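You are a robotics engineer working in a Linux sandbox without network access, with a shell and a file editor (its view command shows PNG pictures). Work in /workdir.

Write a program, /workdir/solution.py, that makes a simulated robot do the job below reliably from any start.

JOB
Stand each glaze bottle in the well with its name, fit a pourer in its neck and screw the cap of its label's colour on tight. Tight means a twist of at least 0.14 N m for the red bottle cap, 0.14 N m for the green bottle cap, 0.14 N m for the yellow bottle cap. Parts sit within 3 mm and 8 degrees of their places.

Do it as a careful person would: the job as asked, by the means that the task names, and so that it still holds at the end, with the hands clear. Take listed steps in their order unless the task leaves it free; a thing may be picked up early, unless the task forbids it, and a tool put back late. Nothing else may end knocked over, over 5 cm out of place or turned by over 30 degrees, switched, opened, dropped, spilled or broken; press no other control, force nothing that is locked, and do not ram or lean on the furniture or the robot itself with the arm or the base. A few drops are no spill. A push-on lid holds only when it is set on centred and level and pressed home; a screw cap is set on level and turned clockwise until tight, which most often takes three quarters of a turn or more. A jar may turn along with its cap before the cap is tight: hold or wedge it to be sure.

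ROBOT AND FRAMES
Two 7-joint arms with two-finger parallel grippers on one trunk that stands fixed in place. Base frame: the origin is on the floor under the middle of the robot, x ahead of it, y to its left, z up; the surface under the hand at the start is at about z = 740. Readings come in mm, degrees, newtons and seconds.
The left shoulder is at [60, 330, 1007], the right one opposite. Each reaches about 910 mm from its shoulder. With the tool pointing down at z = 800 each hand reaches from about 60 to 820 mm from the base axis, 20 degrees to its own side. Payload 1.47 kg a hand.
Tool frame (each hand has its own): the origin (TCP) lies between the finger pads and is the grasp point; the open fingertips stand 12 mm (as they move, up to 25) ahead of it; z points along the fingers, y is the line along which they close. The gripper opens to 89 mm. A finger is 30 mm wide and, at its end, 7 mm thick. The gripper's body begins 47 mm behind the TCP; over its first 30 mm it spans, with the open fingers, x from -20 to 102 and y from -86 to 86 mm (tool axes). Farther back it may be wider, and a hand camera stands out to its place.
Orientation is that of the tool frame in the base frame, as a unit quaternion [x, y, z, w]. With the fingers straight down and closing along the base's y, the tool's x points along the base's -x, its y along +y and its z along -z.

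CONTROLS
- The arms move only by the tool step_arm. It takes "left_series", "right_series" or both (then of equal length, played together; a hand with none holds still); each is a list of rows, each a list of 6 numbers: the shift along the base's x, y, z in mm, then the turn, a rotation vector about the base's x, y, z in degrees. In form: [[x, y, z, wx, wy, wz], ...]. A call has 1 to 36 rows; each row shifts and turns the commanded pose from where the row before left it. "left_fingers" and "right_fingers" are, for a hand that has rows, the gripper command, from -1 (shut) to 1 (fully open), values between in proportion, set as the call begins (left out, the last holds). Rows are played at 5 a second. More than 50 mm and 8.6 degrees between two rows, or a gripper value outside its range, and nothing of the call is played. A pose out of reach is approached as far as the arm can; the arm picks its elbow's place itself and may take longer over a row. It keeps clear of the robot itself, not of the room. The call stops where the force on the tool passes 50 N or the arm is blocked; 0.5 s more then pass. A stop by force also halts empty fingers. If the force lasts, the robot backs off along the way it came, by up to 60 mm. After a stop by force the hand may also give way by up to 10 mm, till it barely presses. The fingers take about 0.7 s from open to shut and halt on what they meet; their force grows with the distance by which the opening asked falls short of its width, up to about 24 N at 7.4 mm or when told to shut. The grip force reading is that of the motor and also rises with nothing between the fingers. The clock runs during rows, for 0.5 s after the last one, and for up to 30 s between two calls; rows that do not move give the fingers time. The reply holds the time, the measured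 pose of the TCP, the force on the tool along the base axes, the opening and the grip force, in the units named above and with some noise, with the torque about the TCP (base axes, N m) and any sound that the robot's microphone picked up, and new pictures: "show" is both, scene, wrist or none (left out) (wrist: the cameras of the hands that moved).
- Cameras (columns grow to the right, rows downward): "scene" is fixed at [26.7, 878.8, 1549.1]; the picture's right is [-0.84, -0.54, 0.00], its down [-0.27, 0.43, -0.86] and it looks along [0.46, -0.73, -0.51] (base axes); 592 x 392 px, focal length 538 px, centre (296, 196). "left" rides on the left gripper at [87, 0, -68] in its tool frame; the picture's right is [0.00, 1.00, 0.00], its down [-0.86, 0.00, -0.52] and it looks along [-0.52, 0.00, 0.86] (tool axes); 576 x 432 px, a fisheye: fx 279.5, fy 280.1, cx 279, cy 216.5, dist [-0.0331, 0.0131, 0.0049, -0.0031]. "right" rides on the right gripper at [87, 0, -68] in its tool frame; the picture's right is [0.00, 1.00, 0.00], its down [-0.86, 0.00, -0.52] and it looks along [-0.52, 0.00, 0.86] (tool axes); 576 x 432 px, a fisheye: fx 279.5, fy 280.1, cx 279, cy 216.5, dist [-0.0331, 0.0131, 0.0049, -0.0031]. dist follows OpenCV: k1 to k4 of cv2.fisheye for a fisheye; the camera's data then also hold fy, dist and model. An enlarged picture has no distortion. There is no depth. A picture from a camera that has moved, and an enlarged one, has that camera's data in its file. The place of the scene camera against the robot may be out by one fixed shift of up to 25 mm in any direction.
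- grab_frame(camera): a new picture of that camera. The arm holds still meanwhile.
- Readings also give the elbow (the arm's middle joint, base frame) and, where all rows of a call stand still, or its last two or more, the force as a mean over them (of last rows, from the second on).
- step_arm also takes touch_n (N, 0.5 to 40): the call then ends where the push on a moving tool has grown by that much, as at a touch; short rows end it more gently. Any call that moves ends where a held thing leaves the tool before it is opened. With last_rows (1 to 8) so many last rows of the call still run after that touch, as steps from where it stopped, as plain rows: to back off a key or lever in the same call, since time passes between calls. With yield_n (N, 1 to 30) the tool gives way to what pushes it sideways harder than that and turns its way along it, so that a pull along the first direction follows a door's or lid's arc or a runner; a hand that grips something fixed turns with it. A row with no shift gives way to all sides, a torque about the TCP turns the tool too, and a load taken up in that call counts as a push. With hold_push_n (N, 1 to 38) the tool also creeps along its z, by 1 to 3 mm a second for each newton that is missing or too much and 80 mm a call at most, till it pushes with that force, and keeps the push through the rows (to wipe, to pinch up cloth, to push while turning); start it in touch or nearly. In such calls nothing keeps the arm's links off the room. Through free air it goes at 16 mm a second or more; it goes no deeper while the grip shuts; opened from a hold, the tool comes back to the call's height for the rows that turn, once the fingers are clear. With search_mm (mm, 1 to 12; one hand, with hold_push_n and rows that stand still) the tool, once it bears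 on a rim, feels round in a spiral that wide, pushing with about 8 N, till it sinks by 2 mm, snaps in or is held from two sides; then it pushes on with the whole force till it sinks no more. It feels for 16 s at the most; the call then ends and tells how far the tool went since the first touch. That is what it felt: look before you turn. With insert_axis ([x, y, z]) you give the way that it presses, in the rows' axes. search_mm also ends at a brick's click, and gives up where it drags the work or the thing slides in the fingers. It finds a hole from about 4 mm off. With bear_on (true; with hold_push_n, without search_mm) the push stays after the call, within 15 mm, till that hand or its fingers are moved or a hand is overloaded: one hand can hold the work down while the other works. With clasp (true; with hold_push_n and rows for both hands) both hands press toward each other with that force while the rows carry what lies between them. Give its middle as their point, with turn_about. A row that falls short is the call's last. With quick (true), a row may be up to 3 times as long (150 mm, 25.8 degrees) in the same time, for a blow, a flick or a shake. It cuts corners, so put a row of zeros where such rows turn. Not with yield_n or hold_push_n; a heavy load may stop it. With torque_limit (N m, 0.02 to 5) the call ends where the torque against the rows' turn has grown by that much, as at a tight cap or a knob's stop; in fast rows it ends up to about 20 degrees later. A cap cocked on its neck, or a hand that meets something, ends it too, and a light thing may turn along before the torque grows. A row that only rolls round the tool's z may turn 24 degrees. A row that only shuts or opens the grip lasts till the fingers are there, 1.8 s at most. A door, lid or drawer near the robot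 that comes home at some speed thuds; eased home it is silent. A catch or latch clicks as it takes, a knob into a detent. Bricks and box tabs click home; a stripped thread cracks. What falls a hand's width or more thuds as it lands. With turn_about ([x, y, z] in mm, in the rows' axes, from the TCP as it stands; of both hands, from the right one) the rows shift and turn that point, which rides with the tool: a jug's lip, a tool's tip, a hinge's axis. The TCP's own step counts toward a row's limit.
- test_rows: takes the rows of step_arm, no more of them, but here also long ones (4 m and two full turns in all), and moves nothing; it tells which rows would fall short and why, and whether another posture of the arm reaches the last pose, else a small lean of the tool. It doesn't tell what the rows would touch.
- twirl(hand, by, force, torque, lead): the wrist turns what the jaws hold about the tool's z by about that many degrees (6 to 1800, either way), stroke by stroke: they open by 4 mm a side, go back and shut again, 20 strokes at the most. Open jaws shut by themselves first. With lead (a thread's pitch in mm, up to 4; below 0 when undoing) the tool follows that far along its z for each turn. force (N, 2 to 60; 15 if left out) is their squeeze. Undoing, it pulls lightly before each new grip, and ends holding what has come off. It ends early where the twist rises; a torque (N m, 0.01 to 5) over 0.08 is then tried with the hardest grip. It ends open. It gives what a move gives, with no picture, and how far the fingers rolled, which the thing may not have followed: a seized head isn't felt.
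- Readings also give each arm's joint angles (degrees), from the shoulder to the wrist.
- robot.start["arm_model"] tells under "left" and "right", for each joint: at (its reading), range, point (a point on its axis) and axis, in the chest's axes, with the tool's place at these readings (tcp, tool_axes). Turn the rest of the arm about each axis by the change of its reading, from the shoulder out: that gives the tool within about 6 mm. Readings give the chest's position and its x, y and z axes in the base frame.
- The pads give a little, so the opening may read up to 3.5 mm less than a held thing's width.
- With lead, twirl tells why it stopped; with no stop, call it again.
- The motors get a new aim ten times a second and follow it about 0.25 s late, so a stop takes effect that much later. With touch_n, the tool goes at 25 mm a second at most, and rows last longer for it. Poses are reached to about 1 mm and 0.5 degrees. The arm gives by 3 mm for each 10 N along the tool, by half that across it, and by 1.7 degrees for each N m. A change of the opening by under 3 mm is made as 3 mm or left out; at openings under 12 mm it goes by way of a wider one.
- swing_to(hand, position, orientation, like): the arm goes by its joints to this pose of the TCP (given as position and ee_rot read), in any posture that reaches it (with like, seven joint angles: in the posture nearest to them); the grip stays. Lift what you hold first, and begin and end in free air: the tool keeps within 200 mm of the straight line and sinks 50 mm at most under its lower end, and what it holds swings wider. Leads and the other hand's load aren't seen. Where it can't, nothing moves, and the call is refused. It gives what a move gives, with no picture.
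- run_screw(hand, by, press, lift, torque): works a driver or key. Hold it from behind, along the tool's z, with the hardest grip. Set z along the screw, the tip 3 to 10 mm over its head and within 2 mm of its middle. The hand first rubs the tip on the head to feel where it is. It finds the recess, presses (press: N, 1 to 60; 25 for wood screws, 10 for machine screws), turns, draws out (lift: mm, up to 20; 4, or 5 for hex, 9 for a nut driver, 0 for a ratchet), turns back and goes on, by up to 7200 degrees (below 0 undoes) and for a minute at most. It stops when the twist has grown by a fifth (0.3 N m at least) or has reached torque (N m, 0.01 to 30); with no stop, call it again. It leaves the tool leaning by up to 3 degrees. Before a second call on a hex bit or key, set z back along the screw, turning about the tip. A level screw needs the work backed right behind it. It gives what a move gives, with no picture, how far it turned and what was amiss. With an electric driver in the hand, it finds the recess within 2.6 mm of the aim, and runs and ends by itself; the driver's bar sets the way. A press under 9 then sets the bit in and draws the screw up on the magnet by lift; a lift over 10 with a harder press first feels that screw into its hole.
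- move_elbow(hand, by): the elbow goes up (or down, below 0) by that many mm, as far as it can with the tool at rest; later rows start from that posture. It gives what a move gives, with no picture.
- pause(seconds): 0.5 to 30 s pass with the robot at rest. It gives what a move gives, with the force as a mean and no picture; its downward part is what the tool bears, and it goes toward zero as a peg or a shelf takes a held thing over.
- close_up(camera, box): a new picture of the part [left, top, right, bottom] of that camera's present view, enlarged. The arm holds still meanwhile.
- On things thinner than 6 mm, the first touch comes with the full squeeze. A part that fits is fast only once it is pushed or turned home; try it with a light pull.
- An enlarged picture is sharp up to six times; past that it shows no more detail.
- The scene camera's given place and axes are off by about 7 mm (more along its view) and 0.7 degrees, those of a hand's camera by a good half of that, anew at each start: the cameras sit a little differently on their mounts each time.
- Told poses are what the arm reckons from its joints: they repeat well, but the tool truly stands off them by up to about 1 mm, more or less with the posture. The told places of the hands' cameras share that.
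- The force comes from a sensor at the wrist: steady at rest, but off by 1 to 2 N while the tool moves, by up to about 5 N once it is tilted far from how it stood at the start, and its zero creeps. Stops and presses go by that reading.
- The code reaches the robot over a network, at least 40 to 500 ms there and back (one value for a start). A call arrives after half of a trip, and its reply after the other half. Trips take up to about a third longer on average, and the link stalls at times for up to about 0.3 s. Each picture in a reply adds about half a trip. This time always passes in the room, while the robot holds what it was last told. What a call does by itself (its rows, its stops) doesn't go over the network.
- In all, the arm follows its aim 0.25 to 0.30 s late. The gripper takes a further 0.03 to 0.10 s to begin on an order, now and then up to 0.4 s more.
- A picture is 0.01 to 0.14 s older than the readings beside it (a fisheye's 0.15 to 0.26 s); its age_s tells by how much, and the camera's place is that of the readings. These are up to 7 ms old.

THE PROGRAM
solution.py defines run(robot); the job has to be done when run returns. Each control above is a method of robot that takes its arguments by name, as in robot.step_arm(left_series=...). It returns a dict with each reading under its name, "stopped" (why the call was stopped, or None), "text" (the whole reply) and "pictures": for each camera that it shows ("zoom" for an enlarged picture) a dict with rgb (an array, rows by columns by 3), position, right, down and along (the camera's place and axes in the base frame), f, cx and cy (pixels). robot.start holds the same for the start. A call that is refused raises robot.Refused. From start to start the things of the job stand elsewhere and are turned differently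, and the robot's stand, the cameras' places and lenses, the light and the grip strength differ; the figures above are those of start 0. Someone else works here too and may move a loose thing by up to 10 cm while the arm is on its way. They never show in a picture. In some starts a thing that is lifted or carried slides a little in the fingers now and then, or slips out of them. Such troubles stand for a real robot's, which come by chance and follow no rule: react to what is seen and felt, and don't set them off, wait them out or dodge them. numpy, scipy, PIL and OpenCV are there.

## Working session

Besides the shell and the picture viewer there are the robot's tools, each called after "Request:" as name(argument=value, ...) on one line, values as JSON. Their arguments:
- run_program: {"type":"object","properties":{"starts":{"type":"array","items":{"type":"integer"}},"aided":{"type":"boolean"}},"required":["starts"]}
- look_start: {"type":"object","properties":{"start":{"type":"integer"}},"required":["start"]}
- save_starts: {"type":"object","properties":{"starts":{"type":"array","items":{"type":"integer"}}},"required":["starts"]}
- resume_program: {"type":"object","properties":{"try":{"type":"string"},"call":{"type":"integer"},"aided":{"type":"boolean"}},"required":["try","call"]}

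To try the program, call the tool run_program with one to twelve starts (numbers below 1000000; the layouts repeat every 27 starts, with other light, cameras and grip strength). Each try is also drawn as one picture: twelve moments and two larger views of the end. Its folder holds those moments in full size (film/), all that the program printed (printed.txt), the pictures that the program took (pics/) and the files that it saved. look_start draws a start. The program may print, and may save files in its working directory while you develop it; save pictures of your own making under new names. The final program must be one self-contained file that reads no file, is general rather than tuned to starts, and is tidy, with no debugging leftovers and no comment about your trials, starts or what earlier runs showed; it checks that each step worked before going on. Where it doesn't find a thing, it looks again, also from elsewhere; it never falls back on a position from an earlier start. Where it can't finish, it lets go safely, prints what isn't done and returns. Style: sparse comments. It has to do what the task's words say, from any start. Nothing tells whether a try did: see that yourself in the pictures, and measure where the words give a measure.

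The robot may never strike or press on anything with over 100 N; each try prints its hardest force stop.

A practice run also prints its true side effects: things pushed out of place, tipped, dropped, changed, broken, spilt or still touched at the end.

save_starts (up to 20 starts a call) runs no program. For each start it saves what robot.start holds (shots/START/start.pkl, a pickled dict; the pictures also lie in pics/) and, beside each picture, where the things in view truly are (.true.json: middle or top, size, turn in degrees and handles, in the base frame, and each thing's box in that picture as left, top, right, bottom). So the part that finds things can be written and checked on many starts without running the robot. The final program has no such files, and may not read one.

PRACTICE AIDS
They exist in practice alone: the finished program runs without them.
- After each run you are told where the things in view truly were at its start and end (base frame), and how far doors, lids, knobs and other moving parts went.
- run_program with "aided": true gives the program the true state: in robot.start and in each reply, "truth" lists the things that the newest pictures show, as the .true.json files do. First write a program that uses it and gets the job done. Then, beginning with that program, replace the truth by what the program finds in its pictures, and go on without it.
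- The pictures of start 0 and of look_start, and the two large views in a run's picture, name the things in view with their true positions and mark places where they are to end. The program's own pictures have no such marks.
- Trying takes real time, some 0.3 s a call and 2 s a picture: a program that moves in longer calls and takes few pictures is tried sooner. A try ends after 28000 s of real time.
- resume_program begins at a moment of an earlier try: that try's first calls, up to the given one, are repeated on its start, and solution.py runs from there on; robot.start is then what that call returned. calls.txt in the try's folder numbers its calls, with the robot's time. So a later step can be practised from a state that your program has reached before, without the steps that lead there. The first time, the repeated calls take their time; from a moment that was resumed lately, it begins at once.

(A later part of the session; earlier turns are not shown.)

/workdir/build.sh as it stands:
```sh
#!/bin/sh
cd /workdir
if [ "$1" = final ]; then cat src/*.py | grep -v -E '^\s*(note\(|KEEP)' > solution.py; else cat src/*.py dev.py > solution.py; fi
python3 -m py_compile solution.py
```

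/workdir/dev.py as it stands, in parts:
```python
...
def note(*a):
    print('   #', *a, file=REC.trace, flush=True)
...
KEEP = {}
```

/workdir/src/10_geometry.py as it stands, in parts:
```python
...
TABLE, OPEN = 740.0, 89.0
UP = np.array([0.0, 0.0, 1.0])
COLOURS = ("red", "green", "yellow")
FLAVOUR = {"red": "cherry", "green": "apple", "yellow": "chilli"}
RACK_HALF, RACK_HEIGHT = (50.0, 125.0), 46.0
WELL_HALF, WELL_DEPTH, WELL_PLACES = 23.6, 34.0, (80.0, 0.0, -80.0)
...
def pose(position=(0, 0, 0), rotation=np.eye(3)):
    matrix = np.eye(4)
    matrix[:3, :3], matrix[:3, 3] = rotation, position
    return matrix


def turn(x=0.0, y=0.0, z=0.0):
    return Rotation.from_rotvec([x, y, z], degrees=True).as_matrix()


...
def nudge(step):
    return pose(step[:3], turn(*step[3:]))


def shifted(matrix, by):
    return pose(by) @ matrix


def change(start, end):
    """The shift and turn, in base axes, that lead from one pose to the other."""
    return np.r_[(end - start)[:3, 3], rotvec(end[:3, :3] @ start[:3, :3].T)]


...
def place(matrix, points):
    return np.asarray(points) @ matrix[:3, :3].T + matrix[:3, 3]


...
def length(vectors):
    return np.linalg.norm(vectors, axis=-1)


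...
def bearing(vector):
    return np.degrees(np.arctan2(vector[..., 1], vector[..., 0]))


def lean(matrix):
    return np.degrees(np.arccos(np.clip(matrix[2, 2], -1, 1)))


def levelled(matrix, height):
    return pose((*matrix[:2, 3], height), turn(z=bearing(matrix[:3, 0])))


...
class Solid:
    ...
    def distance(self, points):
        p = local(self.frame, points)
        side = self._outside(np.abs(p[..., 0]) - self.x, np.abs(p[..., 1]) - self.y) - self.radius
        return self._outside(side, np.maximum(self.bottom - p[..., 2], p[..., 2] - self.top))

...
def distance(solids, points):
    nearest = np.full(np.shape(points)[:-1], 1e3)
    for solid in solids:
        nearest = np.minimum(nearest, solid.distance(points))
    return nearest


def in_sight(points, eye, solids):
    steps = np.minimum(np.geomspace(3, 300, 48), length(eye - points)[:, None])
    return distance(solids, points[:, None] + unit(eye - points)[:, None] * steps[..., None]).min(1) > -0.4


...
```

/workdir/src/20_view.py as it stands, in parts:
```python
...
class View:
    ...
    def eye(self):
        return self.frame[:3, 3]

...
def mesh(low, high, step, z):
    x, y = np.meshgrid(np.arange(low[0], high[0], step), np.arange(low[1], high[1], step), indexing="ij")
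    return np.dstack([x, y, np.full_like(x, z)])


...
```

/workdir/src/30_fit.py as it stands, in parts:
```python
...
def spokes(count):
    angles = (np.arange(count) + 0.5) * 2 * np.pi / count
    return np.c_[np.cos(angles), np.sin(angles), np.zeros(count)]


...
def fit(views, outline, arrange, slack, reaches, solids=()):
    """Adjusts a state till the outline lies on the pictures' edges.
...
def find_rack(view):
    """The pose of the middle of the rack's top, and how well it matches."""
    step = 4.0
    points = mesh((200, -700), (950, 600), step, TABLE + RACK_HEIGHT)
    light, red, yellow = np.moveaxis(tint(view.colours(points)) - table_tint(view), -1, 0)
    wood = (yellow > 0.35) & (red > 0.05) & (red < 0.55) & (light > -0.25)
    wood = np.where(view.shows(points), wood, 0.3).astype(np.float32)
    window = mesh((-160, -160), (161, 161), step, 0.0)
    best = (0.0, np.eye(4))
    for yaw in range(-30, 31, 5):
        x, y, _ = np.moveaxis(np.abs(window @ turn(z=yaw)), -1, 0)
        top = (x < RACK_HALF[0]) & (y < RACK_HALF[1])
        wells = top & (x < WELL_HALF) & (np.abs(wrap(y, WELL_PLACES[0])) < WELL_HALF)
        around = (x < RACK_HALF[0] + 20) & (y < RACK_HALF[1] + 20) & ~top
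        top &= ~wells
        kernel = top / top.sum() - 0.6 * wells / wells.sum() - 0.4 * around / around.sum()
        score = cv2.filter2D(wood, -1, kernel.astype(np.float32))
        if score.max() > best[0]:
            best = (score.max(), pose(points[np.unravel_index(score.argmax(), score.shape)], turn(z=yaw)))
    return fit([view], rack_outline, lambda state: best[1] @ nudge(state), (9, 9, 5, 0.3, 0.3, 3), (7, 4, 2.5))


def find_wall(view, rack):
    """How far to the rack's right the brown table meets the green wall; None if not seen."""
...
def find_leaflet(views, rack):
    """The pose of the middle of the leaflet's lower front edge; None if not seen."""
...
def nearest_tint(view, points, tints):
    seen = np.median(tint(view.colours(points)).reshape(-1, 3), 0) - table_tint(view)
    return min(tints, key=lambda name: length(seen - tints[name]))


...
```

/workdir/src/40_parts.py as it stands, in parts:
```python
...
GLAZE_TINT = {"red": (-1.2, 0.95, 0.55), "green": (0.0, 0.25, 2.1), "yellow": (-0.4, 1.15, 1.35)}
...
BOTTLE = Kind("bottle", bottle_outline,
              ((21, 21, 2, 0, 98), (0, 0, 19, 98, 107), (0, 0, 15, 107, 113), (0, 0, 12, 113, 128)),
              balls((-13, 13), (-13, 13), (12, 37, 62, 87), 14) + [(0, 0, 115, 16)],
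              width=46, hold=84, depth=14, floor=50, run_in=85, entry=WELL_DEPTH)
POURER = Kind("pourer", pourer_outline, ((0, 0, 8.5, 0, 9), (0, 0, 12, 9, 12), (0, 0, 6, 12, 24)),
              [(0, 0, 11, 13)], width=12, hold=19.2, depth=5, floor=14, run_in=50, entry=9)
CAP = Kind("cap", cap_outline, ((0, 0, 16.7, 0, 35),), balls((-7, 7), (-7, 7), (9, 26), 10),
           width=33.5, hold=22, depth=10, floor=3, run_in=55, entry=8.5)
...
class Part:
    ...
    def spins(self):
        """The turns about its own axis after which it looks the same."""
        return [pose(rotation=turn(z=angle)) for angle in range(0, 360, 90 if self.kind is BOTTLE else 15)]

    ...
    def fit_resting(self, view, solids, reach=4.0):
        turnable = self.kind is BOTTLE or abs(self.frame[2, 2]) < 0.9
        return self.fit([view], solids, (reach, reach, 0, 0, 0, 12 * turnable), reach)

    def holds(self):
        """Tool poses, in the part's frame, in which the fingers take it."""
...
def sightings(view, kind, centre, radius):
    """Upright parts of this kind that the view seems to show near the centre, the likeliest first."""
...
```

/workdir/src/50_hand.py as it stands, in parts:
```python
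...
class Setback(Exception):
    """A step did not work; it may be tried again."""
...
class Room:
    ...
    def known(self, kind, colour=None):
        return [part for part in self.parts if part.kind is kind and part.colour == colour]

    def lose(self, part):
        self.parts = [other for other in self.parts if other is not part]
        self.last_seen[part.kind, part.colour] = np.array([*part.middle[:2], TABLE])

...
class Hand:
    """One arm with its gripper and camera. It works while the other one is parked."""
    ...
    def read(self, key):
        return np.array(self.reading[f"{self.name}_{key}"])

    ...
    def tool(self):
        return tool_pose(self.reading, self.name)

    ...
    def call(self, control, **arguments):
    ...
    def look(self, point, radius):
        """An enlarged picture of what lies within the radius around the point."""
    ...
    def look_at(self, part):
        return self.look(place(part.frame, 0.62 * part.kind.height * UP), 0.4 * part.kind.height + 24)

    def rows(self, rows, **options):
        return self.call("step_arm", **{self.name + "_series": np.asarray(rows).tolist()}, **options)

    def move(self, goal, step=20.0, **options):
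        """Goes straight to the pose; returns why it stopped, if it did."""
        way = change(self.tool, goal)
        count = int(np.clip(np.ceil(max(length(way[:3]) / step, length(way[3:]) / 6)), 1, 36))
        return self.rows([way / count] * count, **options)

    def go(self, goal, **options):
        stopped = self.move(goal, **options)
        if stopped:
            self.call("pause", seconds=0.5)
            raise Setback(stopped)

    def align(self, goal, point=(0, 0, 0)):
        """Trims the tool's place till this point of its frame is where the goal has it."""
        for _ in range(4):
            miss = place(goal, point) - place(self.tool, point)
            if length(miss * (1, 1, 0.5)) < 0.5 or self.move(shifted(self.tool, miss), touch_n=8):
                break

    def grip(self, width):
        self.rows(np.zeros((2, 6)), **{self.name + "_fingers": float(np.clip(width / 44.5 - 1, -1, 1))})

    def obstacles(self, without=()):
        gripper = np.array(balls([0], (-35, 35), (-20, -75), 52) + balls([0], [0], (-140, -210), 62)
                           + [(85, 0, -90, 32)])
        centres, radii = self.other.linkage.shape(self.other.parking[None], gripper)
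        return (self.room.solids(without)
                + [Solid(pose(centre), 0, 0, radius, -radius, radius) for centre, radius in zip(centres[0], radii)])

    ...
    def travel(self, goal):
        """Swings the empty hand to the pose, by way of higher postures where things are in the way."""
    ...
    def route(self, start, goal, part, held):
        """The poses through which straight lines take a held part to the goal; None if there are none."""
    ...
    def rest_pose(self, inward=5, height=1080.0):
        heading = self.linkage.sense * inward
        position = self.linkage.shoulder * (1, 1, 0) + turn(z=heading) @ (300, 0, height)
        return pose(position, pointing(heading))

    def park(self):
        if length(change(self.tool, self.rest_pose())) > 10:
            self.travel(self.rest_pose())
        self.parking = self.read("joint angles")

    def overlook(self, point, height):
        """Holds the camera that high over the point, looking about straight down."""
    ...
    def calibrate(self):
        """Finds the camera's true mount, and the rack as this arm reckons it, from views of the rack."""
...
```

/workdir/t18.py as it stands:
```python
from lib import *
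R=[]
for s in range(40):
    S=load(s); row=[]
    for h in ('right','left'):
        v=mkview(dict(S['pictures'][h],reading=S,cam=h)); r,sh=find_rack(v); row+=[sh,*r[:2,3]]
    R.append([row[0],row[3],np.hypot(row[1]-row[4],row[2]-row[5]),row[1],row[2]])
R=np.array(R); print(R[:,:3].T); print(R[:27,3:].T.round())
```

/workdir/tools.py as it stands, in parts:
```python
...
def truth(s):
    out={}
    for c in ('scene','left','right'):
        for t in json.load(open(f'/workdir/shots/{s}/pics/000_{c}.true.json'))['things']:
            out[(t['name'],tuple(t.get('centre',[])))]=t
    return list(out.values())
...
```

View /workdir/tmp/a.png

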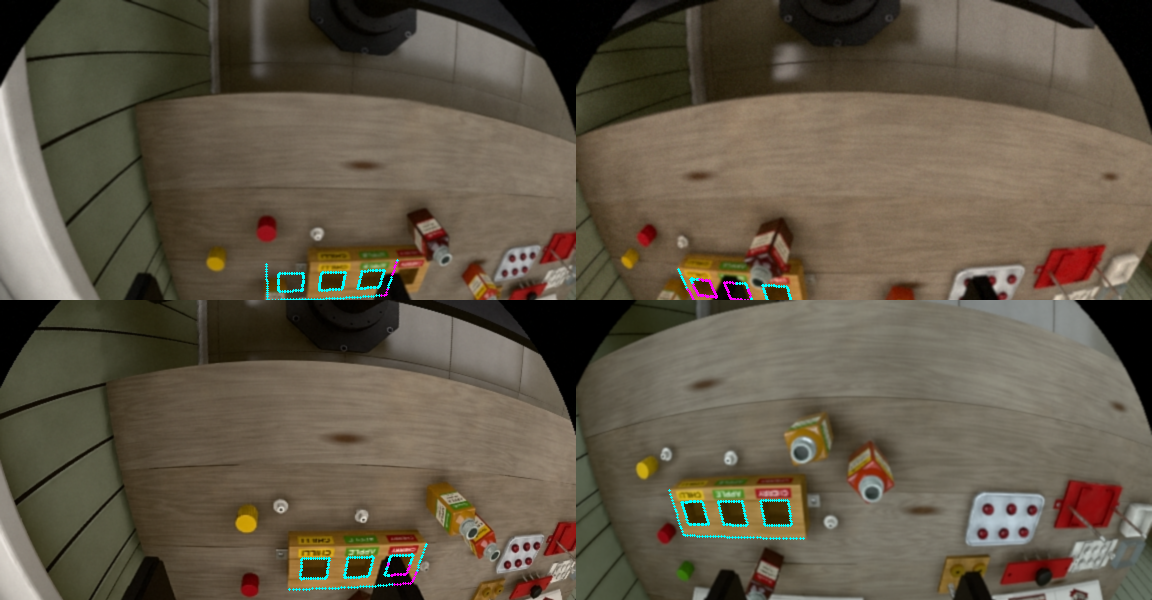

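```bash
cd /workdir && python3 - <<'EOF'
p='src/30_fit.py'; s=open(p).read()
s=s.replace('''    return fit([view], rack_outline, lambda state: best[1] @ nudge(state), (9, 9, 5, 0.3, 0.3, 3), (7, 4, 2.5))
''','''    fits = [fit([view], rack_outline, lambda state: best[1] @ pose((0, y, 0)) @ nudge(state),
                (9, 9, 5, 0.3, 0.3, 3), (10, 7, 4, 2.5)) for y in WELL_PLACES]
    return max(fits, key=lambda result: result[1])
''')
open(p,'w').write(s)
EOF
python3 t18.py | head -6
cat > src/60_scout.py <<'EOF'


# ---------------------------------------------------------------- finding things

class Scout:
    """Keeps the room's map: the rack, what stands around it, and the parts."""

    def __init__(self, hands, room):
        self.left, self.right = self.hands = hands
        self.room = room

    def wide_views(self):
        yield self.right.first_view
        yield self.left.first_view
        for hand, inward in itertools.product((self.right, self.left), (5, 30)):
            with suppress(Setback):
                hand.other.park()
                hand.travel(hand.rest_pose(inward) @ pose(rotation=turn(y=50)))
                yield hand.look(place(hand.tool, 400 * UP), 400)

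    def find_bench(self):
        room, views, best = self.room, [], 0.55
        for view in self.wide_views():
            views.append(view)
            rack, share = find_rack(view)
            if share > best:
                room.rack, best = levelled(rack, TABLE + RACK_HEIGHT), share
            if room.rack is not None:
                room.wall = next(filter(None, (find_wall(seen, room.rack) for seen in views)), None)
            note("bench", round(share, 2), rack[:3, 3], room.wall)
            if best > 0.85 and room.wall:
                break
        if room.rack is None:
            raise Setback("the rack is not in sight")

    def survey(self):
        room, views = self.room, []
        self.find_bench()
        self.left.park()
        for hand, spots in ((self.left, ((180, 160), (-60, 220))),
                            (self.right, ((-80, -40), (180, -40), (220, -280), (-50, -280)))):
            hand.calibrate()
            for spot in spots:
                point = place(room.rack, (*spot, -RACK_HEIGHT))
                with suppress(Setback):
                    hand.overlook(point, 470)
                    if spot[0] > 0:
                        views.append(hand.look(point, 400))
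                        room.leaflet = find_leaflet(views, room.rack)
                    self.scan(hand, point, 250)
        KEEP["room"] = (room.rack, room.wells, room.wall, room.leaflet)
        if len(room.wells) < len(COLOURS):
            raise Setback("the names on the wells could not be read")
        for colour in COLOURS:
            with suppress(Setback):
                self.find(BOTTLE, colour)

    def scan(self, hand, centre, radius):
        """Notes the standing parts around the centre that are not known yet."""
        room, view = self.room, hand.look(centre, radius)
        for kind in (BOTTLE, CAP, POURER):
            for part in sightings(view, kind, centre, radius)[:6]:
                solids = room.solids()
                new = distance(solids, part.frame[:3, 3] + 8 * UP) > 5 and in_sight(part.top[None], view.eye, solids)
                if new and self.confirm(hand, part, view):
                    for twin in room.known(kind, part.colour):
                        if part.colour and not twin.seated:
                            room.lose(twin)
                    room.parts.append(part)

    def confirm(self, hand, part, overview):
        view, solids = hand.look(part.top, part.kind.width + 20), self.room.solids()
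        if part.kind is BOTTLE:
            near = spokes(24)[spokes(24) @ (view.eye - part.top) >= 0]
            part.colour = nearest_tint(overview, place(part.frame, 19 * near + 102 * UP), GLAZE_TINT)
            trials = [Part(BOTTLE, part.colour, part.frame @ pose(rotation=turn(z=yaw))) for yaw in range(0, 90, 18)]
            part.frame = max(trials, key=lambda trial: trial.fit_resting(view, solids)).frame
        share = part.fit_resting(view, solids, 6.0 if part.kind is POURER else 4.0)
        note("confirm", part, part.frame[:2, 3], round(bearing(part.frame[:3, 0])), round(share, 2))
        return share > 0.5

    def lookouts(self, near):
        if near is not None:
            for offset in ((0, 0, 0), (-70, 80, 0), (-70, -80, 0)):
                yield near + offset
        for y, x in itertools.product((-320, -130, 60, 250), (-130, 50, 230)):
            yield place(self.room.rack, (x, y, -RACK_HEIGHT))

    def find(self, kind, colour=None):
        """The known parts of this kind and colour; looks around if there is none."""
        for point in self.lookouts(self.room.last_seen.get((kind, colour))):
            if self.room.known(kind, colour):
                break
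            hand = min(self.hands, key=lambda hand: length(point - hand.linkage.shoulder))
            with suppress(Setback):
                hand.overlook(point, 400)
                self.scan(hand, point, 200)
        if not self.room.known(kind, colour):
            raise Setback(f"no {Part(kind, colour, None)} is in sight")
        return self.room.known(kind, colour)

    def locate(self, hand, part, view=None):
        """Measures a resting part anew from close by."""
        was = part.frame
        share = part.fit_resting(view or hand.look_at(part), self.room.solids([part]))
        note("locate", part, round(share, 2), part.frame[:3, 3], change(was, part.frame)[[0, 1, 5]])
        if share < 0.5:
            part.frame = was
            raise Setback(f"the {part} is not where it was")
        return part.frame

    def measure_slide(self, hand):
        """Measures how far the held part has slid down in the fingers since it was last seen."""
        part, view = hand.part, hand.look_at(hand.part)
        kind, solids, expected = part.kind, self.room.solids([part]), view.tool @ hand.held
        slide, best = 0.0, 0.0
        for start in [*np.arange(0, kind.height - kind.hold + kind.depth, 4.5), -4.5]:
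            trial = Part(kind, part.colour, shifted(expected, -start * UP))
            share = trial.fit([view], solids, (0.3, 0.3, 4, 0, 0, 0), 3.5)
            if share > best:
                slide, best = (expected - trial.frame)[2, 3], share
            if best > 0.75:
                break
        note("slide", part, round(best, 2), round(slide, 1))
        KEEP.setdefault("holds", []).append((REC.n, kind.name, part.colour, hand.held))
        if best < 0.4 or abs(hand.width - kind.width) > 4:
            raise Setback(f"the {part} has shifted in the fingers")
        if abs(slide) > 1:
            hand.held = np.linalg.inv(view.tool) @ shifted(expected, -slide * UP)
            part.frame = hand.tool @ hand.held
        return slide

    def inspect(self, hand, part, view):
        """Measures place and lean of a part that was just let go, from that view and new ones."""
        expected, solids, start = part.frame, self.room.solids([part]), hand.tool
        for offset in ((0, 0, 0), (-25, 20, -25), (-25, -20, -25)):
            if any(offset):
                hand.go(start @ pose(offset))
            views = [view, view := hand.look_at(part)]
            part.frame = expected
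            share = part.fit(views, solids, (2, 2, 3, 4, 4, 3 * (part.kind is BOTTLE)), 4.0)
            note("inspect", part, round(share, 2), change(expected, part.frame), part.middle)
            if share > 0.5:
                return
        part.frame = expected
        self.room.lose(part)
        raise Setback(f"the {part} is not where it was put")
EOF
cat > src/70_handler.py <<'EOF'


# ---------------------------------------------------------------- taking and placing

@dataclass
class Grasp:
    cost: float
    hand: Hand
    hold: np.ndarray
    opening: float


class Handler:
    """Takes parts and puts them in their places."""

    def __init__(self, hands, room, scout):
        self.hands, self.room, self.scout = hands, room, scout

    def costs(self, hand, tools, opening, back, without):
        """How awkward each tool pose is, with the way back from it; infinite where it cannot be had."""
        solids = hand.obstacles(without)
        costs = 0.5 * np.array([180 - lean(tool) for tool in tools])
        least = np.full(len(tools), np.inf)
        for share in (0.0, 1.0, 0.5, 0.25):
            left = np.flatnonzero(least > 0)
            if len(left):
                goals = tools[left].copy()
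                goals[:, :3, 3] += share * np.broadcast_to(back, (len(tools), 3))[left]
                joints, margins = hand.margins(goals, opening, solids)
                least[left] = np.minimum(least[left], margins)
                costs[left] += np.abs(joints[:, 4:]) @ (0.02, 0, 0.01)
        return np.where(least > 0, costs + 3 * np.maximum(10 - least, 0), np.inf)

    def grasps(self, part, holds, without=()):
        """The ways to take the part, the easiest first."""
        kind, tools, grasps = part.kind, part.frame @ holds, []
        for hand, (spare, extra) in itertools.product(self.hands, ((22, 0), (10, 12))):
            if hand.rack is not None:
                costs = self.costs(hand, tools, kind.width + spare, -kind.run_in * tools[:, :3, 2], [part, *without])
                grasps += [Grasp(costs[k] + extra, hand, holds[k], kind.width + spare)
                           for k in np.flatnonzero(np.isfinite(costs))]
        return sorted(grasps, key=lambda grasp: grasp.cost)

    def placings(self, hand, part, held, seat, without):
        """The turns of the seat that the hand can serve, with their costs."""
        seats = seat @ np.array(part.spins())
        costs = self.costs(hand, seats @ np.linalg.inv(held), part.kind.width + 14, (part.kind.entry + 40) * UP,
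                           [part, *without])
        return [(costs[k], seats[k]) for k in np.argsort(costs) if np.isfinite(costs[k])]

    def delivery(self, hand, start, part, held, placings):
        """The first of the placings to which there is a way: its cost, the seat and the way."""
        for cost, seat in placings[:3]:
            goal = shifted(seat @ np.linalg.inv(held), (part.kind.entry + 40) * UP)
            stops = hand.route(start, goal, part, held)
            if stops:
                return cost, seat, stops
        return np.inf, None, None

    def choose_grasp(self, part, seat, without):
        """The easiest grasp in which the part can also be put on the seat, or None."""
        placings, options = {}, []
        for grasp in self.grasps(part, part.holds(), without):
            key = (grasp.hand.name, round(grasp.hold[2, 0], 2))
            if key not in placings:
                placings[key] = self.placings(grasp.hand, part, np.linalg.inv(grasp.hold), seat, without)
            if placings[key]:
                options.append((grasp, placings[key]))
        for grasp, ends in sorted(options, key=lambda option: option[0].cost + option[1][0][0])[:12]:
            if self.delivery(grasp.hand, part.frame @ grasp.hold, part, np.linalg.inv(grasp.hold), ends)[2]:
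                note("grasp", part, part.frame[:2, 3], grasp.hand.name, round(grasp.cost), round(ends[0][0]), "tilt", round(180 - lean(grasp.hold)), "open", grasp.opening)
                return grasp
        return None

    def free_spots(self, part, near):
        """Places on the table in front of the rack with room for the part, the nearest first."""
        points = place(self.room.rack, mesh((-220, -260), (-119, 200), 20.0, -RACK_HEIGHT).reshape(-1, 3))
        room = distance(self.room.solids([part])[1:], points + 10 * UP)
        spots = []
        for point in points[np.argsort(length(points - near) - 8 * np.minimum(room, 90))]:
            if len(spots) < 4 and all(length(point - spot) > 70 for spot in spots):
                spots.append(point)
        return [pose(spot) for spot in spots]

    def close_in(self, part, grasp):
        """Brings the open fingers around the part, looking at it on the way."""
        def aim(share):
            return part.frame @ grasp.hold @ pose(-share * part.kind.run_in * UP)

        hand = grasp.hand
        hand.other.park()
        hand.travel(aim(1))
        try:
            hand.grip(grasp.opening)
            for share in (0.55, 0.0):
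                self.scout.locate(hand, part)
                hand.go(aim(share), touch_n=6)
            self.scout.locate(hand, part)
            hand.align(aim(0))
        except Setback:
            hand.move(aim(1))
            if not part.seated:
                self.room.lose(part)
            raise

    def take(self, part, grasp):
        hand = grasp.hand
        self.close_in(part, grasp)
        hand.grip(0)
        if abs(hand.width - part.kind.width) > 3.5:
            self.let_go(hand, part)
            self.room.lose(part)
            raise Setback(f"the fingers missed the {part}")
        # The fingers centre and square the part; what is off in their own plane stays.
        error = change(np.eye(4), np.linalg.inv(hand.tool) @ part.frame @ grasp.hold)
        hand.part, hand.held = part, nudge(error * (1, 0, 1, 0, 1, 0)) @ np.linalg.inv(grasp.hold)

    def carry(self, hand, seat, without):
        """Takes the held part over the seat; returns the turn in which it is to sit there."""
        part = hand.part
        placings = self.placings(hand, part, hand.held, seat, without)
        _, end, stops = self.delivery(hand, hand.tool, part, hand.held, placings)
        if not stops:
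            raise Setback(f"there is no free way for the {part}")
        self.origin = part.frame
        hand.go(stops[0])
        slide = self.scout.measure_slide(hand)
        for stop in stops[1:]:
            stop = shifted(stop, slide * UP)
            if length(change(hand.tool, stop)) > 3:
                hand.go(stop)
        self.scout.measure_slide(hand)
        return np.linalg.inv(seat) @ end

    def lower(self, hand, seat):
        """Lowers the held part onto its seat, and feels for the way in if it bears on the rim."""
        def short():
            return part.frame[2, 3] > seat[2, 3] + 2.5

        part = hand.part
        home = seat @ np.linalg.inv(hand.held)
        above = shifted(home, (part.kind.entry + 5) * UP)
        if not hand.move(above, touch_n=8):
            hand.align(above, hand.held[:3, 3])
            hand.move(shifted(hand.tool, (home[2, 3] - 8 - hand.tool[2, 3]) * UP), step=2.5, touch_n=10)
        note("lower", part, change(seat, part.frame)[:3])
        if short():
            self.scout.measure_slide(hand)
        if short():
            hand.rows(np.zeros((2, 6)), hold_push_n=12, search_mm=3, insert_axis=[0, 0, -1])
            self.scout.measure_slide(hand)
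            note("searched", part, change(seat, part.frame)[:3])
        if short():
            hand.move(shifted(above, 50 * UP))
            raise Setback(f"the {part} does not go in")

    def let_go(self, hand, part):
        """Opens the fingers and draws them back; returns a close view of the part."""
        hand.part = None
        hand.grip(max(hand.width, part.kind.width) + 14)
        view = hand.look_at(part)
        hand.go(hand.tool @ pose(-part.kind.run_in * UP))
        return view

    def put(self, hand, seat, measure_seat=None, without=()):
        part = hand.part
        spin = self.carry(hand, seat, without)
        seat = (measure_seat(hand) if measure_seat else seat) @ spin
        self.lower(hand, seat)
        part.frame = seat
        self.scout.inspect(hand, part, self.let_go(hand, part))
        if length(part.middle - seat[:3, 3] - part.kind.height / 2 * UP) > 2.5 or lean(part.frame) > 6:
            raise Setback(f"the {part} does not sit right")

    def set_down(self, hand):
        """Puts what the hand holds on a free spot of the table."""
        for spot in self.free_spots(hand.part, hand.tool[:3, 3]) if hand.part else ():
            if hand.part:
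                with suppress(Setback):
                    self.put(hand, spot)

    def bring(self, part, seat, measure_seat, without=()):
        """Takes the part to its seat, by way of a free spot if no one grasp serves."""
        grasp = self.choose_grasp(part, seat, without)
        for spot in () if grasp else self.free_spots(part, part.middle):
            relay = None if grasp else self.choose_grasp(part, spot, ())
            if relay:
                note("RELAY", spot[:2, 3])
                self.take(part, relay)
                self.put(relay.hand, spot)
                grasp = self.choose_grasp(part, seat, without)
        if not grasp:
            raise Setback(f"no hand can take the {part} to its place")
        self.take(part, grasp)
        self.put(grasp.hand, seat, measure_seat, without)
        part.seated = True
EOF
cat > src/90_main.py <<'EOF'


# ---------------------------------------------------------------- the job

POURER_SEAT, CAP_REST, CAP_SEAT = 119.0, 122.5, 113.5   # heights of their feet over the bottle's
THREAD_PITCH = 3.0
TWIST = 0.25   # N m, well over what counts as tight
ATTEMPTS = 5


class Job:
    def __init__(self, robot):
        self.room = Room()
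        left, right = self.hands = [Hand(robot, name, self.room) for name in ("left", "right")]
        left.other, right.other = right, left
        self.scout = Scout(self.hands, self.room)
        self.handler = Handler(self.hands, self.room, self.scout)
        self.steps = {"stand it in its well": self.stand_bottle, "fit its pourer": self.fit_pourer,
                      "screw its cap on": self.screw_cap}
        self.to_do = {colour: list(self.steps) for colour in COLOURS}

    def well(self, rack, colour):
        return levelled(rack, rack[2, 3] - WELL_DEPTH) @ pose((0, self.room.wells[colour], 0))

    def stand_bottle(self, colour):
        def measure_seat(hand):
            rack, share = fit([hand.look(seat[:3, 3] + WELL_DEPTH * UP, 130)], rack_outline,
                              lambda state: hand.rack @ nudge(state), (1, 1, 0.1, 0.01, 0.01, 0.3), (2.5, 1.5),
                              self.room.solids())
            note("rack", round(share, 2), change(self.well(hand.rack, colour), self.well(rack, colour)))
            return self.well(rack if share > 0.5 else hand.rack, colour)

        seat = self.well(self.room.rack, colour)
        self.handler.bring(self.scout.find(BOTTLE, colour)[0], seat, measure_seat)

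    def fit_pourer(self, colour):
        def measure_seat(hand):
            return shifted(self.scout.locate(hand, bottle, hand.look(bottle.top, 25)), POURER_SEAT * UP)

        bottle = self.room.known(BOTTLE, colour)[0]
        bottle.frame = levelled(bottle.frame, self.room.rack[2, 3] - WELL_DEPTH)
        pourer = min(self.scout.find(POURER), key=lambda part: length(part.middle - bottle.middle))
        self.handler.bring(pourer, shifted(bottle.frame, POURER_SEAT * UP), measure_seat, [bottle])
        pourer.colour = colour

    def screw_cap(self, colour):
        def measure_seat(hand):
            return levelled(self.scout.locate(hand, pourer, hand.look(pourer.middle, 25)), floor + CAP_REST)

        stack = bottle, pourer = [self.room.known(kind, colour)[0] for kind in (BOTTLE, POURER)]
        cap, floor = self.scout.find(CAP, colour)[0], bottle.frame[2, 3]
        if not cap.seated:
            self.handler.bring(cap, shifted(bottle.frame, CAP_REST * UP), measure_seat, stack)
        cap.frame = levelled(cap.frame, cap.frame[2, 3])
        grasps = self.handler.grasps(cap, cap.holds()[:len(cap.spins())], stack)
        if not grasps:
            raise Setback(f"no hand can turn the {cap}")
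        hand = grasps[0].hand
        self.handler.close_in(cap, grasps[0])
        top = hand.tool[2, 3]
        stopped = hand.call("twirl", hand=hand.name, by=1500, force=15, torque=TWIST, lead=THREAD_PITCH)
        note("twirl", stopped, hand.reading["fingers rolled"], top - hand.tool[2, 3])
        cap.frame = levelled(cap.frame, floor + CAP_SEAT)
        view = hand.look_at(cap)
        hand.go(shifted(hand.tool, CAP.run_in * UP))
        self.scout.inspect(hand, cap, view)
        if "torque" not in (stopped or "") or cap.frame[2, 3] > floor + CAP_SEAT + 2:
            raise Setback(f"the {cap} is not tight")

    def work(self):
        self.scout.survey()
        for (name, step), _, colour in itertools.product(self.steps.items(), range(ATTEMPTS), COLOURS[::-1]):
            if self.to_do[colour][:1] == [name]:
                try:
                    note("STEP", name, colour)
                    step(colour)
                    self.to_do[colour].pop(0)
                except Setback as setback:
                    print(f"{FLAVOUR[colour]}: {setback}")
                    note("SETBACK", setback)
                    for hand in self.hands:
                        self.handler.set_down(hand)

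    def finish(self):
        for hand in self.hands:
            with suppress(Setback):
                hand.park()
        for colour, steps in self.to_do.items():
            if steps:
                print(f"Not done for the {FLAVOUR[colour]} bottle: {', '.join(steps)}.")


def run(robot):
    job = Job(robot)
    try:
        job.work()
    except Setback as setback:
        print(setback)
    job.finish()
EOF
./build.sh; python3 --version
```

```text
[[ 0.98  0.98  0.99  1.    0.98  0.97  0.99  0.99  1.    1.    0.97  0.99  0.96  1.    0.95  0.89  1.    1.    0.98  1.    1.    0.99  0.83  1.    1.    1.    0.97
   0.95  1.    0.98  1.    0.97  0.96  0.98  1.    0.98  0.99  0.99  0.99  1.  ]
 [ 0.98  1.    0.95  0.99  1.    0.93  1.    1.    1.    1.    0.97  1.    1.    0.99  1.    1.    0.99  1.    1.    0.97  1.    1.    0.72  1.    1.    1.    1.
   0.98  1.    0.96  1.    0.98  0.98  0.98  1.    0.99  1.    0.99  1.    1.  ]
 [ 2.14  5.83  1.49  7.6   8.3   5.13  6.3   8.05  1.92 10.19  8.37  4.02  5.22  3.92  6.81  6.79  8.75  5.5   2.48  4.39  6.93  6.56  4.27  5.89  8.    9.62  3.78
   6.29  1.94  7.85  5.31  8.28  5.51  9.36  9.32  1.6   5.17  8.5   5.42  3.17]]
Python 3.13.15
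```

```bash
cd /workdir && cat > t20.py <<'EOF'
from lib import *
import collections
C=collections.Counter()
for s in range(27):
    T=truth(s); 
    for t in T: C[t['name']]+=1
    n=sum(t['name'].endswith(('bottle','cap','pourer')) for t in T)
    if n!=9: print(s,n)
print(C)
EOF
python3 t20.py
```

```text
Counter({'white pourer': 81, 'ripe cherry': 68, 'cherry glaze bottle': 27, 'apple glaze bottle': 27, 'chilli glaze bottle': 27, 'red bottle cap': 27, 'green bottle cap': 27, 'yellow bottle cap': 27, 'brass thumb nut': 16, 'shallow cherry dish': 12, 'bottling leaflet': 3, 'coil spring': 2, 'peg board': 1})
```

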